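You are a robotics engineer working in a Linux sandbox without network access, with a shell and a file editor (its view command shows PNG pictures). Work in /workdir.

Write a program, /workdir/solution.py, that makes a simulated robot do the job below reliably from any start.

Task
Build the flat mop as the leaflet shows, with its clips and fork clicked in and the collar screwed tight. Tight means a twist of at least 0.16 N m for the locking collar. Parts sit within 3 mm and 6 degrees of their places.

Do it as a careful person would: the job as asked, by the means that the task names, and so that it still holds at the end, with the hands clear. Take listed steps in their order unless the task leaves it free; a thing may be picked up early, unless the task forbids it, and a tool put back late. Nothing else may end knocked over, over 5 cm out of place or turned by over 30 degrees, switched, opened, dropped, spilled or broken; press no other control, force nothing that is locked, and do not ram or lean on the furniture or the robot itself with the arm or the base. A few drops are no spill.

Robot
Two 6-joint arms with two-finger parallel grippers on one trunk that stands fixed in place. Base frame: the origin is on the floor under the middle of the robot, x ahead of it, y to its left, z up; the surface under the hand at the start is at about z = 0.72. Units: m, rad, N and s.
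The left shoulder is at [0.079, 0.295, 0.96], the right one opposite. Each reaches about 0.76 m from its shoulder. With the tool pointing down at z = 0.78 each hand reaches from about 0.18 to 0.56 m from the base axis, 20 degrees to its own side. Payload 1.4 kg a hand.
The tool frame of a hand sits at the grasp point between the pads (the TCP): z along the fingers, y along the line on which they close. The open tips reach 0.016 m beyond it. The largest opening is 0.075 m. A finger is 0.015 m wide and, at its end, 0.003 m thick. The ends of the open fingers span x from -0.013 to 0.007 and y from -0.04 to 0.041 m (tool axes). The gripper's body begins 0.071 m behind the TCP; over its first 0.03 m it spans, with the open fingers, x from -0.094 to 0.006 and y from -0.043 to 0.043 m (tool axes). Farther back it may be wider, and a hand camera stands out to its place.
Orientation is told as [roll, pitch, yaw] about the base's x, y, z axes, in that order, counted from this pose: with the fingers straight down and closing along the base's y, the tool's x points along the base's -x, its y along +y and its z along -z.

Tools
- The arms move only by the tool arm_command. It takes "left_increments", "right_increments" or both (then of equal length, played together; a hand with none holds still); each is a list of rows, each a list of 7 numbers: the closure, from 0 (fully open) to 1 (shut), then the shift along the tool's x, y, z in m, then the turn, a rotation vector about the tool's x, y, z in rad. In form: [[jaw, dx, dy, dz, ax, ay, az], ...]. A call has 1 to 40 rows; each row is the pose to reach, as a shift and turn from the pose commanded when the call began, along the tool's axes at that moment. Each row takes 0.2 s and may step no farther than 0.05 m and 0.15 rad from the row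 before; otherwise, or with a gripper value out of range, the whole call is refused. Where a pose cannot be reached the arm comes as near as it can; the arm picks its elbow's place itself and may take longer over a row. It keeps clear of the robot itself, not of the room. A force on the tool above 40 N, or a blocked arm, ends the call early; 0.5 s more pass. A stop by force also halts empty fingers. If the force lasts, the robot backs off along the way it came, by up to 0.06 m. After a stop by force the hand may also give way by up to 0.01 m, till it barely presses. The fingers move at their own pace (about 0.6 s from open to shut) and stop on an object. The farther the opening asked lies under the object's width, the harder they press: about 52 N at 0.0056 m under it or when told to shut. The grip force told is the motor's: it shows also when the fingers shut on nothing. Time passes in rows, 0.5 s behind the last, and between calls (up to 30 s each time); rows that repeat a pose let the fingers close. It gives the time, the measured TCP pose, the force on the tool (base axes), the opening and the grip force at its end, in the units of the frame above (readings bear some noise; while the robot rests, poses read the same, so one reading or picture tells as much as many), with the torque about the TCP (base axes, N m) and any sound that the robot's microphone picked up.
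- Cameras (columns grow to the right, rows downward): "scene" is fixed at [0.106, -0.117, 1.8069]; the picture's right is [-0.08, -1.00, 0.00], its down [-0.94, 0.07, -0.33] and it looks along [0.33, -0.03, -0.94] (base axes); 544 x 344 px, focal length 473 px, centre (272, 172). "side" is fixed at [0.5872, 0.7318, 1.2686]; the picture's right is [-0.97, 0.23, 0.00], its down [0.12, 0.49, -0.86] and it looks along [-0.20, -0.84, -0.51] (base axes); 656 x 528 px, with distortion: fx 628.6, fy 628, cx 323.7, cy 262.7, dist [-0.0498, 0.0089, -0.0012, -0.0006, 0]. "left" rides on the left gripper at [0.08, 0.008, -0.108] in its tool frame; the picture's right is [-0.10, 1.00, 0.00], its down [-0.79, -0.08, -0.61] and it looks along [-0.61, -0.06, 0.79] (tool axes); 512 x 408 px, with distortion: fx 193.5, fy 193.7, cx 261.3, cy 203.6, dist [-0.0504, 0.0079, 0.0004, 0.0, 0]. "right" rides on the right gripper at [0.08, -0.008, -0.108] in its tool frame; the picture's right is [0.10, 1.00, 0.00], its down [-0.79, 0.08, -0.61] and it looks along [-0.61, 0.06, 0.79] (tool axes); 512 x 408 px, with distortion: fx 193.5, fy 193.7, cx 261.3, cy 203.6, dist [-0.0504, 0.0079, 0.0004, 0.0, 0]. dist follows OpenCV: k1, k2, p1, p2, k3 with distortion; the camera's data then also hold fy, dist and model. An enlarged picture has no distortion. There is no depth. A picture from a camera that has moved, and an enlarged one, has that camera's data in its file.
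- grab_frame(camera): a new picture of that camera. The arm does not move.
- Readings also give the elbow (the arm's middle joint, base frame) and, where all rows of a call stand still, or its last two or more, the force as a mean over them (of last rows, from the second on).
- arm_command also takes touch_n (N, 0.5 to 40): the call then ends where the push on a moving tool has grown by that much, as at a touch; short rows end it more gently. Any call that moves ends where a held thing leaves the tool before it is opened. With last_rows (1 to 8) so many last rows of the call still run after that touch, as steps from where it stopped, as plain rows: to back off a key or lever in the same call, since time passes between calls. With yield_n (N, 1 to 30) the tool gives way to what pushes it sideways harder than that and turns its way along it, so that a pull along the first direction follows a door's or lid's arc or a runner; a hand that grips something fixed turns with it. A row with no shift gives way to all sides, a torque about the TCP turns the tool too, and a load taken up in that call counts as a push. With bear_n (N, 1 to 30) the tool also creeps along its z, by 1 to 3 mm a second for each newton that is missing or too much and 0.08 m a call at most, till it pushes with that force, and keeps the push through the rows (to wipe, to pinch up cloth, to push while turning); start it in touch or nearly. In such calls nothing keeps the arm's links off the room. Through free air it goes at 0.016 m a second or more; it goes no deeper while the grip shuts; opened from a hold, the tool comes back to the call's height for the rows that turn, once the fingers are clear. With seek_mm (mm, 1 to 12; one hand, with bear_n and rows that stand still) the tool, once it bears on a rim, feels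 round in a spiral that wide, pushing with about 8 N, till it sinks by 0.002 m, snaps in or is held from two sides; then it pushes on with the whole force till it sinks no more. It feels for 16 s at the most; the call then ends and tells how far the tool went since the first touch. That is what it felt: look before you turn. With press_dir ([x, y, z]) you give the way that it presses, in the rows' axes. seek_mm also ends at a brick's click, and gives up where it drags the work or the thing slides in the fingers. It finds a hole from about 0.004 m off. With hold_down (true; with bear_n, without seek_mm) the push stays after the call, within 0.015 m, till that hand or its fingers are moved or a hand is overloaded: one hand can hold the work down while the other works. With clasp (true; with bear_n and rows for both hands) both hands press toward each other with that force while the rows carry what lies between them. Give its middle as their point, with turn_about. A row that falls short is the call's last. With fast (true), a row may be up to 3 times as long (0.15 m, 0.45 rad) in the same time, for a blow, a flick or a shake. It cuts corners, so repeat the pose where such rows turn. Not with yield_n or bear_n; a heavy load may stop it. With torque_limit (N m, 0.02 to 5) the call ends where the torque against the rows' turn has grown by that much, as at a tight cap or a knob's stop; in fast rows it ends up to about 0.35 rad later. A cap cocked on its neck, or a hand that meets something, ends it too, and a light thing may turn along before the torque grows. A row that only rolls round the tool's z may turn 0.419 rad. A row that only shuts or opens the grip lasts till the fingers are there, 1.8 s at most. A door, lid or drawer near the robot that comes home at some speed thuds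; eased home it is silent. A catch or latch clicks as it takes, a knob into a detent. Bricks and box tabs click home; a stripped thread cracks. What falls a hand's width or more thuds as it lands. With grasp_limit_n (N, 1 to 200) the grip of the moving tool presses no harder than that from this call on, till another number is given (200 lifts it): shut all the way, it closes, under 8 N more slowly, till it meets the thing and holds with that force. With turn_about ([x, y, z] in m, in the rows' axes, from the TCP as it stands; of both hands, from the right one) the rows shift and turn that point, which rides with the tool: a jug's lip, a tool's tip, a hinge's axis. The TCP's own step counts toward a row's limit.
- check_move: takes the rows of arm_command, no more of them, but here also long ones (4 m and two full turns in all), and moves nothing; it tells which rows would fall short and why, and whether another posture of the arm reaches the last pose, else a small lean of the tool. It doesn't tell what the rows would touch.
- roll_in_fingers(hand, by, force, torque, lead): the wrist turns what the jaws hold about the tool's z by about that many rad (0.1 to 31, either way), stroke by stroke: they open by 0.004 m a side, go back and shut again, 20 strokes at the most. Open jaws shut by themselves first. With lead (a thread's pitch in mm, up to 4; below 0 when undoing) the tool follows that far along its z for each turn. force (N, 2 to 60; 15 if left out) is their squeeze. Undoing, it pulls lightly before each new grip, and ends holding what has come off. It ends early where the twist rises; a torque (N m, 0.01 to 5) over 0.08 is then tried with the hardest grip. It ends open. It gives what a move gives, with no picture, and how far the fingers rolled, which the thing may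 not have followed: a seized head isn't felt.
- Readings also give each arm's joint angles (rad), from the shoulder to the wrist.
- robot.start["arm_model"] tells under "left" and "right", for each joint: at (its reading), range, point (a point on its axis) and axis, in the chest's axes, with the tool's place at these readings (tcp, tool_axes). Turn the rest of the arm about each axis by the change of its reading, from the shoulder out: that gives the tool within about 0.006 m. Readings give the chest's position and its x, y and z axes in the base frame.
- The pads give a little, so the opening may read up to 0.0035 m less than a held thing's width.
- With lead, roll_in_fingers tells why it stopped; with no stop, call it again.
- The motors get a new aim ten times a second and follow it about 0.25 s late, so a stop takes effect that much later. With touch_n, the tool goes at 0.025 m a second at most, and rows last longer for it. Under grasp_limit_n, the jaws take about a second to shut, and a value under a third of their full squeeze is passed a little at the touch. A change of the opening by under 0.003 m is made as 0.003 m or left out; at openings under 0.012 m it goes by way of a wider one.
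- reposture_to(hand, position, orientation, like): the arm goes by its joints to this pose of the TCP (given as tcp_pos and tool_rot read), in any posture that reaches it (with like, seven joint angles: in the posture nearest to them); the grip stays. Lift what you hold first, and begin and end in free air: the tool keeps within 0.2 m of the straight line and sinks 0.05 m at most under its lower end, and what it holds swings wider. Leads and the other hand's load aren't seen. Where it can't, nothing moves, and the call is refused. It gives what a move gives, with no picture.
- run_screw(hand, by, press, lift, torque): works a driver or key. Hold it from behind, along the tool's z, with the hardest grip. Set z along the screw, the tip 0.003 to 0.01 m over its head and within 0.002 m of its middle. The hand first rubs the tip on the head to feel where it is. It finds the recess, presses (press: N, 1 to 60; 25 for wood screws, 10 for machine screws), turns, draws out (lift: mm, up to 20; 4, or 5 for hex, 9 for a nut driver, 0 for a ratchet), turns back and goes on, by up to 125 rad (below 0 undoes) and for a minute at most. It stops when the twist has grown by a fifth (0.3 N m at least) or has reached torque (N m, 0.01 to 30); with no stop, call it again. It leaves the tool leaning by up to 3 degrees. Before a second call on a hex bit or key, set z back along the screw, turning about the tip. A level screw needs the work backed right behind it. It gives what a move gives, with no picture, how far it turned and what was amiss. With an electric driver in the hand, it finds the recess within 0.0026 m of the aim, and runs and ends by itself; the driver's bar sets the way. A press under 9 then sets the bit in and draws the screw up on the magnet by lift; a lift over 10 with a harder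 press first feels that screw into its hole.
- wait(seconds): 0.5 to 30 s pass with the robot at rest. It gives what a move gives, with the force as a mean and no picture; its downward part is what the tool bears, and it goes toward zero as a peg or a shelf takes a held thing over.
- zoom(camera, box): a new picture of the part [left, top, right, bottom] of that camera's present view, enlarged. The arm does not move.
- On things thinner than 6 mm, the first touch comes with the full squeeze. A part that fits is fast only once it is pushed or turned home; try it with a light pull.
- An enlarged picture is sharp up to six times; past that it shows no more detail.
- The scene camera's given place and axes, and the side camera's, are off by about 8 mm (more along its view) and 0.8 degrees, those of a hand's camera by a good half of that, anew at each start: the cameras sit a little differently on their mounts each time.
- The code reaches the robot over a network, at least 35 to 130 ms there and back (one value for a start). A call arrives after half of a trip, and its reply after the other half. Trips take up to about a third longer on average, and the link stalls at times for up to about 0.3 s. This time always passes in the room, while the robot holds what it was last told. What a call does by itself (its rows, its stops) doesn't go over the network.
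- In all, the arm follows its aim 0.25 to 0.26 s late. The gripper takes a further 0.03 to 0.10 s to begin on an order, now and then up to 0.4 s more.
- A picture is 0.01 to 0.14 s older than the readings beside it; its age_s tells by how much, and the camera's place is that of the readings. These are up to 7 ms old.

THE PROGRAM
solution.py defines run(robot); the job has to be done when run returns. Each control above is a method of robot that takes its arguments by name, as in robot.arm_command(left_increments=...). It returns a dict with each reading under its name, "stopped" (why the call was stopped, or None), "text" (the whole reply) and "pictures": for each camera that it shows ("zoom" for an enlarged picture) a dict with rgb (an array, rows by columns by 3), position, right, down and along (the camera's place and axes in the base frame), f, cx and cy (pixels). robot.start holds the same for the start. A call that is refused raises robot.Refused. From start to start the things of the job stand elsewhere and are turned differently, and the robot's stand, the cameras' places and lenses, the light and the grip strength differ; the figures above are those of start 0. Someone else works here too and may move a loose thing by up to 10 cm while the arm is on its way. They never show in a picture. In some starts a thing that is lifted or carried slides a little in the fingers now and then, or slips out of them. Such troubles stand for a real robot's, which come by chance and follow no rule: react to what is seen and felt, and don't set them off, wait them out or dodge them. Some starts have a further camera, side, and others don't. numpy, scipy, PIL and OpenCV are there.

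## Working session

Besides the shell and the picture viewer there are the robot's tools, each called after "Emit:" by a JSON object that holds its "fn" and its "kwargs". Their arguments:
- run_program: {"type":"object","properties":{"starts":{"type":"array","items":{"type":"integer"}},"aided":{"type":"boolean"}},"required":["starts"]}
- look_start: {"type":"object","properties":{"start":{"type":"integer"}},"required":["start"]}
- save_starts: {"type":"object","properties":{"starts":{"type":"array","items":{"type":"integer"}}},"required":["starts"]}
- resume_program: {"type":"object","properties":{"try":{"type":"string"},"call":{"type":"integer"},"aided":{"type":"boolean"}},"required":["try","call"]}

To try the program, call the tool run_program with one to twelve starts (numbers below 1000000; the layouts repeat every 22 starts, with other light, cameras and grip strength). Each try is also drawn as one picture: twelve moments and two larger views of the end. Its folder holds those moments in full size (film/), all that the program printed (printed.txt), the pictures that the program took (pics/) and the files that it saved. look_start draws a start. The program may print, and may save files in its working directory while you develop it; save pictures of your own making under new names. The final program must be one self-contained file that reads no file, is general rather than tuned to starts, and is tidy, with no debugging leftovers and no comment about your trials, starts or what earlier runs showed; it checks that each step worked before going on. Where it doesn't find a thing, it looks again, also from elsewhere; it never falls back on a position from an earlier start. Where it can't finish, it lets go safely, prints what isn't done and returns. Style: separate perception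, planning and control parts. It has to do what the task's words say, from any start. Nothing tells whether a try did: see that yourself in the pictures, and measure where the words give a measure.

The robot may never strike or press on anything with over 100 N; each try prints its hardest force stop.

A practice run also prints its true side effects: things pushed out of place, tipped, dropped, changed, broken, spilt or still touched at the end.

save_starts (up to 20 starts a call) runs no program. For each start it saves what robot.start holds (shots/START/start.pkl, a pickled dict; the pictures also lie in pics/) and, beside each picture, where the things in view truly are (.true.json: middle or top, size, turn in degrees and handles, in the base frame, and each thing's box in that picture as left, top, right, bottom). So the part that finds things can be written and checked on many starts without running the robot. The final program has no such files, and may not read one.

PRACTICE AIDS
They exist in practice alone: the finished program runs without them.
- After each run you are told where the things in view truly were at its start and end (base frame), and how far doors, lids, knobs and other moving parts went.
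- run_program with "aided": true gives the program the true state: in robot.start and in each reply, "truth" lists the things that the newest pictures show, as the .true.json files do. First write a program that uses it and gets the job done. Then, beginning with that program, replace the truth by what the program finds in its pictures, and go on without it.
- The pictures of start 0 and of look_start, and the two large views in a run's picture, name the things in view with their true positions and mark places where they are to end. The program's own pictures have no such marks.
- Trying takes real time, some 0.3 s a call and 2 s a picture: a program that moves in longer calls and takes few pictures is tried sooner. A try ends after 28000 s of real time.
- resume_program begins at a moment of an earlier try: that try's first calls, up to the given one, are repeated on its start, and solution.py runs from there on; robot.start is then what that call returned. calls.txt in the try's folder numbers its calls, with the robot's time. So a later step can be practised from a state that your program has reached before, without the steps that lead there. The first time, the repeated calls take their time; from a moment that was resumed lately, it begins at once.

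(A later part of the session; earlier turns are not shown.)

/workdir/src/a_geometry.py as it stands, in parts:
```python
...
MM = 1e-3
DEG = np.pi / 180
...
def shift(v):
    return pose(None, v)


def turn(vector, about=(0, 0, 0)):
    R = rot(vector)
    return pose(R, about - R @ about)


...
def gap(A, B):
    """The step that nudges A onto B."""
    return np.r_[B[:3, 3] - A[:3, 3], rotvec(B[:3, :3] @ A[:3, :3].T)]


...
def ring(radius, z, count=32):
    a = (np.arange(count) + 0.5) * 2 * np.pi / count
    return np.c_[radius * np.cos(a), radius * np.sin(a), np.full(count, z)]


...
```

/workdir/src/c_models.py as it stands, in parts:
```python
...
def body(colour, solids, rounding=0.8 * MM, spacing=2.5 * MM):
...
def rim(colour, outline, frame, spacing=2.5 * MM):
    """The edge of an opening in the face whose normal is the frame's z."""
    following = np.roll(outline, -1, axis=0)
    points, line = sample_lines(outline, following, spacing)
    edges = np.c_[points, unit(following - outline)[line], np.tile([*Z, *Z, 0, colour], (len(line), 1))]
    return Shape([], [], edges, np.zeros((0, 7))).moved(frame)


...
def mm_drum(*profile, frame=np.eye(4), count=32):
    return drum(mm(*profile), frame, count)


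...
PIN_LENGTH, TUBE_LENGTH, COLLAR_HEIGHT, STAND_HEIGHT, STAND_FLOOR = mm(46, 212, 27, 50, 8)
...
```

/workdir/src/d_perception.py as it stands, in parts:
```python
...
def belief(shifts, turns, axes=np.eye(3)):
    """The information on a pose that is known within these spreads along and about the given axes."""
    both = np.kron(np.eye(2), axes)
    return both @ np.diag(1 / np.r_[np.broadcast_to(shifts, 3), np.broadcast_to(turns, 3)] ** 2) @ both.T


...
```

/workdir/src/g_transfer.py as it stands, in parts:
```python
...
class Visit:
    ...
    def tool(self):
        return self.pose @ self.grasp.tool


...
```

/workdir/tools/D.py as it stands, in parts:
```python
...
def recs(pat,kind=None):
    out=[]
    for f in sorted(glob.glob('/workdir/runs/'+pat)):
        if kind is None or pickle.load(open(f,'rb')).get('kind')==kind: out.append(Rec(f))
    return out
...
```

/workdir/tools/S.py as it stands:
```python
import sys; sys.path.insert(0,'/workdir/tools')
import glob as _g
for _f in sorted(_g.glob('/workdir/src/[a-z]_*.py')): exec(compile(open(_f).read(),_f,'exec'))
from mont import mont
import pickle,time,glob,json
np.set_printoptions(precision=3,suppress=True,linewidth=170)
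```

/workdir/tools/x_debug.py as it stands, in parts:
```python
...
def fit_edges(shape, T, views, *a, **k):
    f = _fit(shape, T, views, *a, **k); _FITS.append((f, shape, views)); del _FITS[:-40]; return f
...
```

```bash
cd /workdir; cat runs/022_start0/log.txt | cut -c1-170 | tail -45; cat runs/023_start0/log.txt | cut -c1-190 | tail -32
```

```text
[665 3s]  t aim 145.5 yaw 146.3 F [-1.4  1.  -5.6] T [-0.04  0.02  0.29] g 20.2 co 178.0 so 88.0 fo 92.0 pl -89.0 z 0.817 t 0 []
[666 3s]  t aim 127.5 yaw 128.0 F [-2.4 -0.9 -3.7] T [ 0.05 -0.14  0.1 ] g 20.2 co 173.0 so 87.0 fo 91.0 pl -89.0 z 0.817 t 2 []
[667 3s]   cmd right 5 {} F [ 2.2 -1.7  4.4] T [-0.06 -0.12  0.55] w 37.8 | heard: pop
[667 3s]  t aim 109.5 yaw 111.5 F [-2.2  1.7 -4.4] T [-0.06 -0.12  0.55] g 23.0 co 164.0 so 83.0 fo 87.0 pl -91.0 z 0.817 t 2 ['pop']
[668 3s]  t aim 91.5 yaw 92.1 F [-1.5 -0.1 -4.8] T [-0.04 -0.09  0.13] g 16.1 co 164.0 so 82.0 fo 86.0 pl -93.0 z 0.817 t 4 ['pop']
[669 3s]   cmd right 5 {} F [ 0.8 -2.2  5.7] T [ 0.04 -0.08  0.29] w 38.0 | heard: snap
[669 3s]  t aim 73.5 yaw 74.4 F [-0.8  2.2 -5.7] T [ 0.04 -0.08  0.29] g 19.9 co 163.0 so 82.0 fo 86.0 pl -93.0 z 0.817 t 4 ['pop', 'snap']
[670 3s]   cmd right 5 {} F [ 2.  -3.9  4.6] T [-0.05 -0.2   0.26] w 36.6 | heard: pop
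[670 3s]  t aim 55.5 yaw 54.8 F [-2.   3.9 -4.6] T [-0.05 -0.2   0.26] g 19.5 co 163.0 so 81.0 fo 85.0 pl -93.0 z 0.817 t 3 ['pop', 'snap', 'pop']
[672 3s]   cmd right 1 {} F [ 0.6 -1.2  0.6] T [-0.05 -0.02  0.02] w 58.6 | 
[672 3s]  open co 165.0 so 84.0 fo 85.0 pl -93.0 z 0.817 t 0
[675 3s]   plate 0.78 0.77 n153 err [ 1.7 -1.   0.3] true [0.449, -0.104, 0.729] yaw -93.0 tilt 0 yaw 86.7
[675 3s] CHECKPOINT 2
[676 3s]    settle [-2.64  0.21 -4.83]
[677 3s]    settle [-1.72  1.13  0.27]
[678 3s]    settle [-0.69  0.01 -1.1 ]
[679 3s]    settle [-0.99  0.22 -0.35]
[680 3s]   cmd right 1 {'grasp_limit_n': 200} F [1.9 0.1 0.3] T [ 0.    0.02 -0.01] w 37.2 | 
[680 3s]  gripped 200 37.200 51.8 co 165.0 so 83.0 fo 85.0 pl -93.0 z 0.817 t 0
[682 3s]  t aim 158.7 yaw 161.6 F [-0.6  1.2 -3.6] T [-0.17  0.06  0.76] g 52.0 co 151.0 so 69.0 fo 74.0 pl -105.0 z 0.817 t 1 ['pop', 'snap', 'pop']
[683 3s]  t aim 140.7 yaw 145.5 F [-1.7  0.8 -4.4] T [-0.08  0.01  0.89] g 51.9 co 135.0 so 53.0 fo 58.0 pl -120.0 z 0.817 t 1 ['pop', 'snap', 'pop']
[684 3s]  t aim 122.7 yaw 128.7 F [-0.7  0.8 -5.2] T [-0.03  0.03  0.85] g 52.0 co 118.0 so 36.0 fo 41.0 pl -137.0 z 0.816 t 0 ['pop', 'snap', 'pop']
[685 3s]  t aim 104.7 yaw 109.5 F [ 0.1 -0.4 -5.9] T [ 0.06 -0.15  0.59] g 52.0 co 99.0 so 17.0 fo 22.0 pl -157.0 z 0.816 t 0 ['pop', 'snap', 'pop']
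[686 3s]  t aim 86.7 yaw 92.1 F [ 0.3 -0.9 -5. ] T [-0.01 -0.21  0.68] g 51.6 co 82.0 so 0.0 fo 4.0 pl -174.0 z 0.817 t 1 ['pop', 'snap', 'pop']
[687 3s]  t aim 68.7 yaw 72.3 F [ 0.2 -0.4 -6.5] T [-0.09 -0.09  0.69] g 52.2 co 62.0 so -20.0 fo -16.0 pl 166.0 z 0.817 t 2 ['pop', 'snap', 'pop']
[688 3s]  t aim 50.7 yaw 52.6 F [ 0.3  1.5 -4.3] T [-0.04 -0.17  0.64] g 51.8 co 42.0 so -40.0 fo -35.0 pl 147.0 z 0.817 t 2 ['pop', 'snap', 'pop']
[690 4s]   cmd right 1 {} F [1.1 0.8 0.3] T [-0.03  0.    0.02] w 59.3 | 
[690 4s]  open co 43.0 so -39.0 fo -36.0 pl 146.0 z 0.817 t 0
[693 4s]   plate 0.26 0.53 n145 err [-5.9 -9.1 -0.5] true [0.448, -0.09, 0.729] yaw 146.0 tilt 0 yaw 91.7
[693 4s] Traceback (most recent call last):
  File "solution.py", line 2157, in run
    try: f(robot)
         ~^^^^^^^
  File "solution.py", line 2193, in run
    plate = sight_plate(w.cameras, w.world, hand, 0.01)
  File "solution.py", line 1194, in sight_plate
    arm, fit = cameras.arms[hand], fit_plate(cameras, world, hand, *hints)
                                   ~~~~~~~~~^^^^^^^^^^^^^^^^^^^^^^^^^^^^^^
  File "solution.py", line 2103, in outer
    res = inner(*a, **k); return res
  File "solution.py", line 1188, in fit_plate
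    raise Trouble("the plate is not where it was")
<run_path>.Trouble: the plate is not where it was

[693 4s] END
[661 3s]    settle [-0.21  0.48  0.59]
[662 3s]   cmd right 1 {'grasp_limit_n': 200} F [ 0.8 -0.7 -0.2] T [-0.01  0.01 -0.02] w 37.9 | 
[664 3s] a 3.000 yaw -357.2 F [-1.   0.8 -8.1] T [-0.07 -0.03  0.  ] co -150.0 so 90.0 fo 92.0 pl -89.0 z 0.817 t 1 []
[665 3s] a 6.000 yaw -354.2 F [-0.5  1.4 -9.2] T [-0.11 -0.02  0.02] co -153.0 so 89.0 fo 92.0 pl -89.0 z 0.817 t 1 []
[666 3s] a 9.000 yaw -351.1 F [-0.5  0.6 -9. ] T [-0.08 -0.02  0.07] co -156.0 so 89.0 fo 92.0 pl -89.0 z 0.817 t 1 []
[667 3s] a 12.000 yaw -348.2 F [-1.5  0.5 -8.5] T [-0.12  0.01  0.05] co -159.0 so 89.0 fo 92.0 pl -89.0 z 0.817 t 1 []
[668 3s] a 13.500 yaw -347.1 F [-1.4  1.4 -7.7] T [-0.06  0.03  0.04] co -160.0 so 89.0 fo 92.0 pl -89.0 z 0.817 t 1 []
[669 3s] a 15.000 yaw -345.3 F [-0.3  1.2 -7.7] T [-0.04  0.03  0.07] co -162.0 so 89.0 fo 92.0 pl -89.0 z 0.817 t 1 []
[670 3s] a 16.500 yaw -344.2 F [-1.1  1.3 -8.6] T [-0.03  0.02  0.1 ] co -163.0 so 89.0 fo 92.0 pl -89.0 z 0.817 t 1 []
[671 3s] a 18.000 yaw -342.5 F [-0.1  1.8 -8.7] T [-0.07  0.    0.11] co -165.0 so 89.0 fo 92.0 pl -89.0 z 0.817 t 1 []
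[672 3s] a 19.500 yaw -341.1 F [-0.9  0.8 -8.8] T [-0.14  0.01  0.09] co -166.0 so 88.0 fo 92.0 pl -89.0 z 0.817 t 1 []
[673 3s] a 21.000 yaw -339.6 F [ 0.4  1.7 -9.6] T [-0.12  0.08  0.08] co -168.0 so 88.0 fo 92.0 pl -89.0 z 0.817 t 1 []
[674 3s] a 22.500 yaw -338.0 F [-0.7  0.6 -8.4] T [-0.06  0.11  0.13] co -169.0 so 88.0 fo 92.0 pl -89.0 z 0.817 t 1 []
[675 3s] a 24.000 yaw -336.7 F [-2.2  0.8 -8.2] T [-0.02  0.03  0.14] co -171.0 so 88.0 fo 92.0 pl -89.0 z 0.817 t 1 []
[676 3s] a 25.500 yaw -335.4 F [-1.3  1.7 -7.6] T [-0.05  0.07  0.17] co -172.0 so 88.0 fo 92.0 pl -89.0 z 0.817 t 1 []
[677 3s] a 27.000 yaw -333.8 F [-1.   1.4 -7.5] T [-0.04  0.04  0.17] co -174.0 so 88.0 fo 92.0 pl -89.0 z 0.817 t 1 []
[678 3s] a 28.500 yaw -332.5 F [-0.7  0.7 -7.9] T [-0.06  0.04  0.19] co -175.0 so 88.0 fo 92.0 pl -89.0 z 0.817 t 1 []
[679 3s] a 30.000 yaw -330.6 F [-0.9  1.8 -7.1] T [-0.04 -0.02  0.19] co -177.0 so 88.0 fo 92.0 pl -89.0 z 0.817 t 1 []
[680 3s] a 31.500 yaw -329.3 F [-2.5  1.  -6.9] T [0.02 0.03 0.23] co -178.0 so 88.0 fo 92.0 pl -89.0 z 0.817 t 1 []
[681 3s] a 33.000 yaw -327.8 F [-1.7  2.1 -7.5] T [-0.06  0.03  0.29] co -180.0 so 88.0 fo 92.0 pl -89.0 z 0.817 t 1 []
[682 3s] a 34.500 yaw -326.5 F [-2.   1.8 -8.1] T [-0.04  0.06  0.29] co 179.0 so 88.0 fo 92.0 pl -89.0 z 0.817 t 1 []
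[683 3s] a 36.000 yaw -325.1 F [-1.7  1.  -6.8] T [-0.04  0.03  0.27] co 178.0 so 88.0 fo 92.0 pl -89.0 z 0.817 t 1 []
[684 3s] a 37.500 yaw -323.6 F [-1.9  1.3 -9.1] T [0.   0.01 0.34] co 176.0 so 88.0 fo 92.0 pl -89.0 z 0.817 t 1 []
[685 3s] a 39.000 yaw -321.8 F [-1.   1.8 -6.9] T [0.   0.06 0.31] co 174.0 so 88.0 fo 92.0 pl -89.0 z 0.817 t 1 []
[686 3s] a 40.500 yaw -320.8 F [-1.9  0.7 -7.3] T [ 0.05 -0.02  0.34] co 174.0 so 88.0 fo 92.0 pl -89.0 z 0.817 t 1 []
[687 3s] a 42.000 yaw -319.4 F [-0.9  0.5 -8.8] T [-0.01  0.03  0.34] co 172.0 so 88.0 fo 92.0 pl -89.0 z 0.817 t 1 []
[688 3s] a 43.500 yaw -317.8 F [-1.2  2.2 -9.1] T [-0.08  0.08  0.35] co 171.0 so 88.0 fo 92.0 pl -89.0 z 0.816 t 1 []
[689 3s] a 45.000 yaw -315.8 F [-1.1  0.8 -7.8] T [-0.01  0.01  0.17] co 169.0 so 87.0 fo 90.0 pl -89.0 z 0.816 t 1 []
[690 3s] a 46.500 yaw -314.5 F [-0.9  0.8 -7.6] T [0.06 0.01 0.43] co 167.0 so 85.0 fo 90.0 pl -89.0 z 0.816 t 1 []
[691 3s]   cmd right 3 {} F [ 2.6 -2.   7.2] T [0.03 0.01 0.5 ] w 37.9 | heard: pop
[691 3s] a 48.000 yaw -313.8 F [-2.6  2.  -7.2] T [0.03 0.01 0.5 ] co 167.0 so 85.0 fo 90.0 pl -89.0 z 0.816 t 2 ['pop']
[691 3s] END
```

```bash
cd /workdir; cat > /tmp/c1.py <<'E'
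from D import *
R=recs('*/rec/*_load.pkl','collar')+recs('*/rec/*_thing.pkl','collar')+recs('*/rec/*_seated.pkl','collar')
print(len(R))
def shp(rb,rt,ch,ro,rnd):
    s=body(RED,[mm_drum((rb,0),(rb,20.4)),mm_drum((rt,20.4),(rt,27))],rnd*MM)
    return s+rim(RED,ring(ro*MM,0),shift(Z*COLLAR_HEIGHT))+rim(RED,ring(14.7*MM,0),turn(X*np.pi))
def ev(s):
    o=[];t=[]
    for r in R:
        if 'load' in r.file: T=r.tool@r.pose
        elif 'thing' in r.file: T=r.result
        else: T=r.T
        f=fit_edges(s,T,[r.view],belief(3*MM,1*DEG),2.5*MM); o.append(f.support); t.append(np.degrees(np.linalg.norm(gap(T,f.pose)[3:5])))
    return np.mean(o),np.array(o[:9]),np.array(t[:9])
np.set_printoptions(precision=2)
for p in [(19.7,18,0,11.7,.4),(19.7,18.3,0,12.3,.8),(19.7,18.3,0,12.6,1.2),(19.6,18.2,0,12.0,1.2),(19.7,18.1,0,12.3,.8),(19.7,18.0,0,12.4,.4),(19.7,17.8,0,12.4,.4),(19.5,18.,0,12.4,.8)]:
    print(p,*ev(shp(*p)))
E
tools/py /tmp/c1.py
```

```text
15
(19.7, 18, 0, 11.7, 0.4) 0.684753726312813 [0.79 0.85 0.61 0.8  0.78 0.9  0.91 0.91 0.54] [0.3  0.25 1.5  1.43 1.71 0.23 0.22 0.13 0.19]
(19.7, 18.3, 0, 12.3, 0.8) 0.7160200234170431 [0.81 0.85 0.76 0.87 0.9  0.95 0.85 0.94 0.54] [0.35 2.62 0.91 0.49 0.73 1.4  1.05 1.73 0.16]
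(19.7, 18.3, 0, 12.6, 1.2) 0.7394636424105732 [0.85 0.85 0.83 0.95 0.92 0.9  0.87 0.93 0.57] [0.13 2.75 1.29 0.27 0.79 2.12 1.97 2.12 0.22]
(19.6, 18.2, 0, 12.0, 1.2) 0.7445934054975653 [0.82 0.86 0.81 0.88 0.88 0.95 0.88 0.91 0.53] [0.39 2.42 1.4  0.95 0.96 0.62 0.6  0.79 0.19]
(19.7, 18.1, 0, 12.3, 0.8) 0.7344363996025678 [0.82 0.88 0.82 0.86 0.91 0.95 0.86 0.99 0.56] [0.12 2.31 1.27 0.6  0.79 1.49 1.42 1.55 0.21]
(19.7, 18.0, 0, 12.4, 0.4) 0.7275991539600213 [0.81 0.89 0.82 0.94 0.92 0.95 0.9  0.96 0.54] [0.28 2.22 1.52 0.59 0.9  1.52 1.5  1.59 0.19]
(19.7, 17.8, 0, 12.4, 0.4) 0.7265216246343432 [0.84 0.88 0.85 0.92 0.9  0.95 0.89 0.96 0.57] [0.13 1.77 1.71 0.63 0.85 1.22 1.16 1.24 0.19]
(19.5, 18.0, 0, 12.4, 0.8) 0.7292128511055921 [0.82 0.88 0.82 0.87 0.95 0.92 0.88 0.94 0.57] [0.13 2.4  1.33 0.56 0.67 1.82 1.93 1.85 0.03]
```

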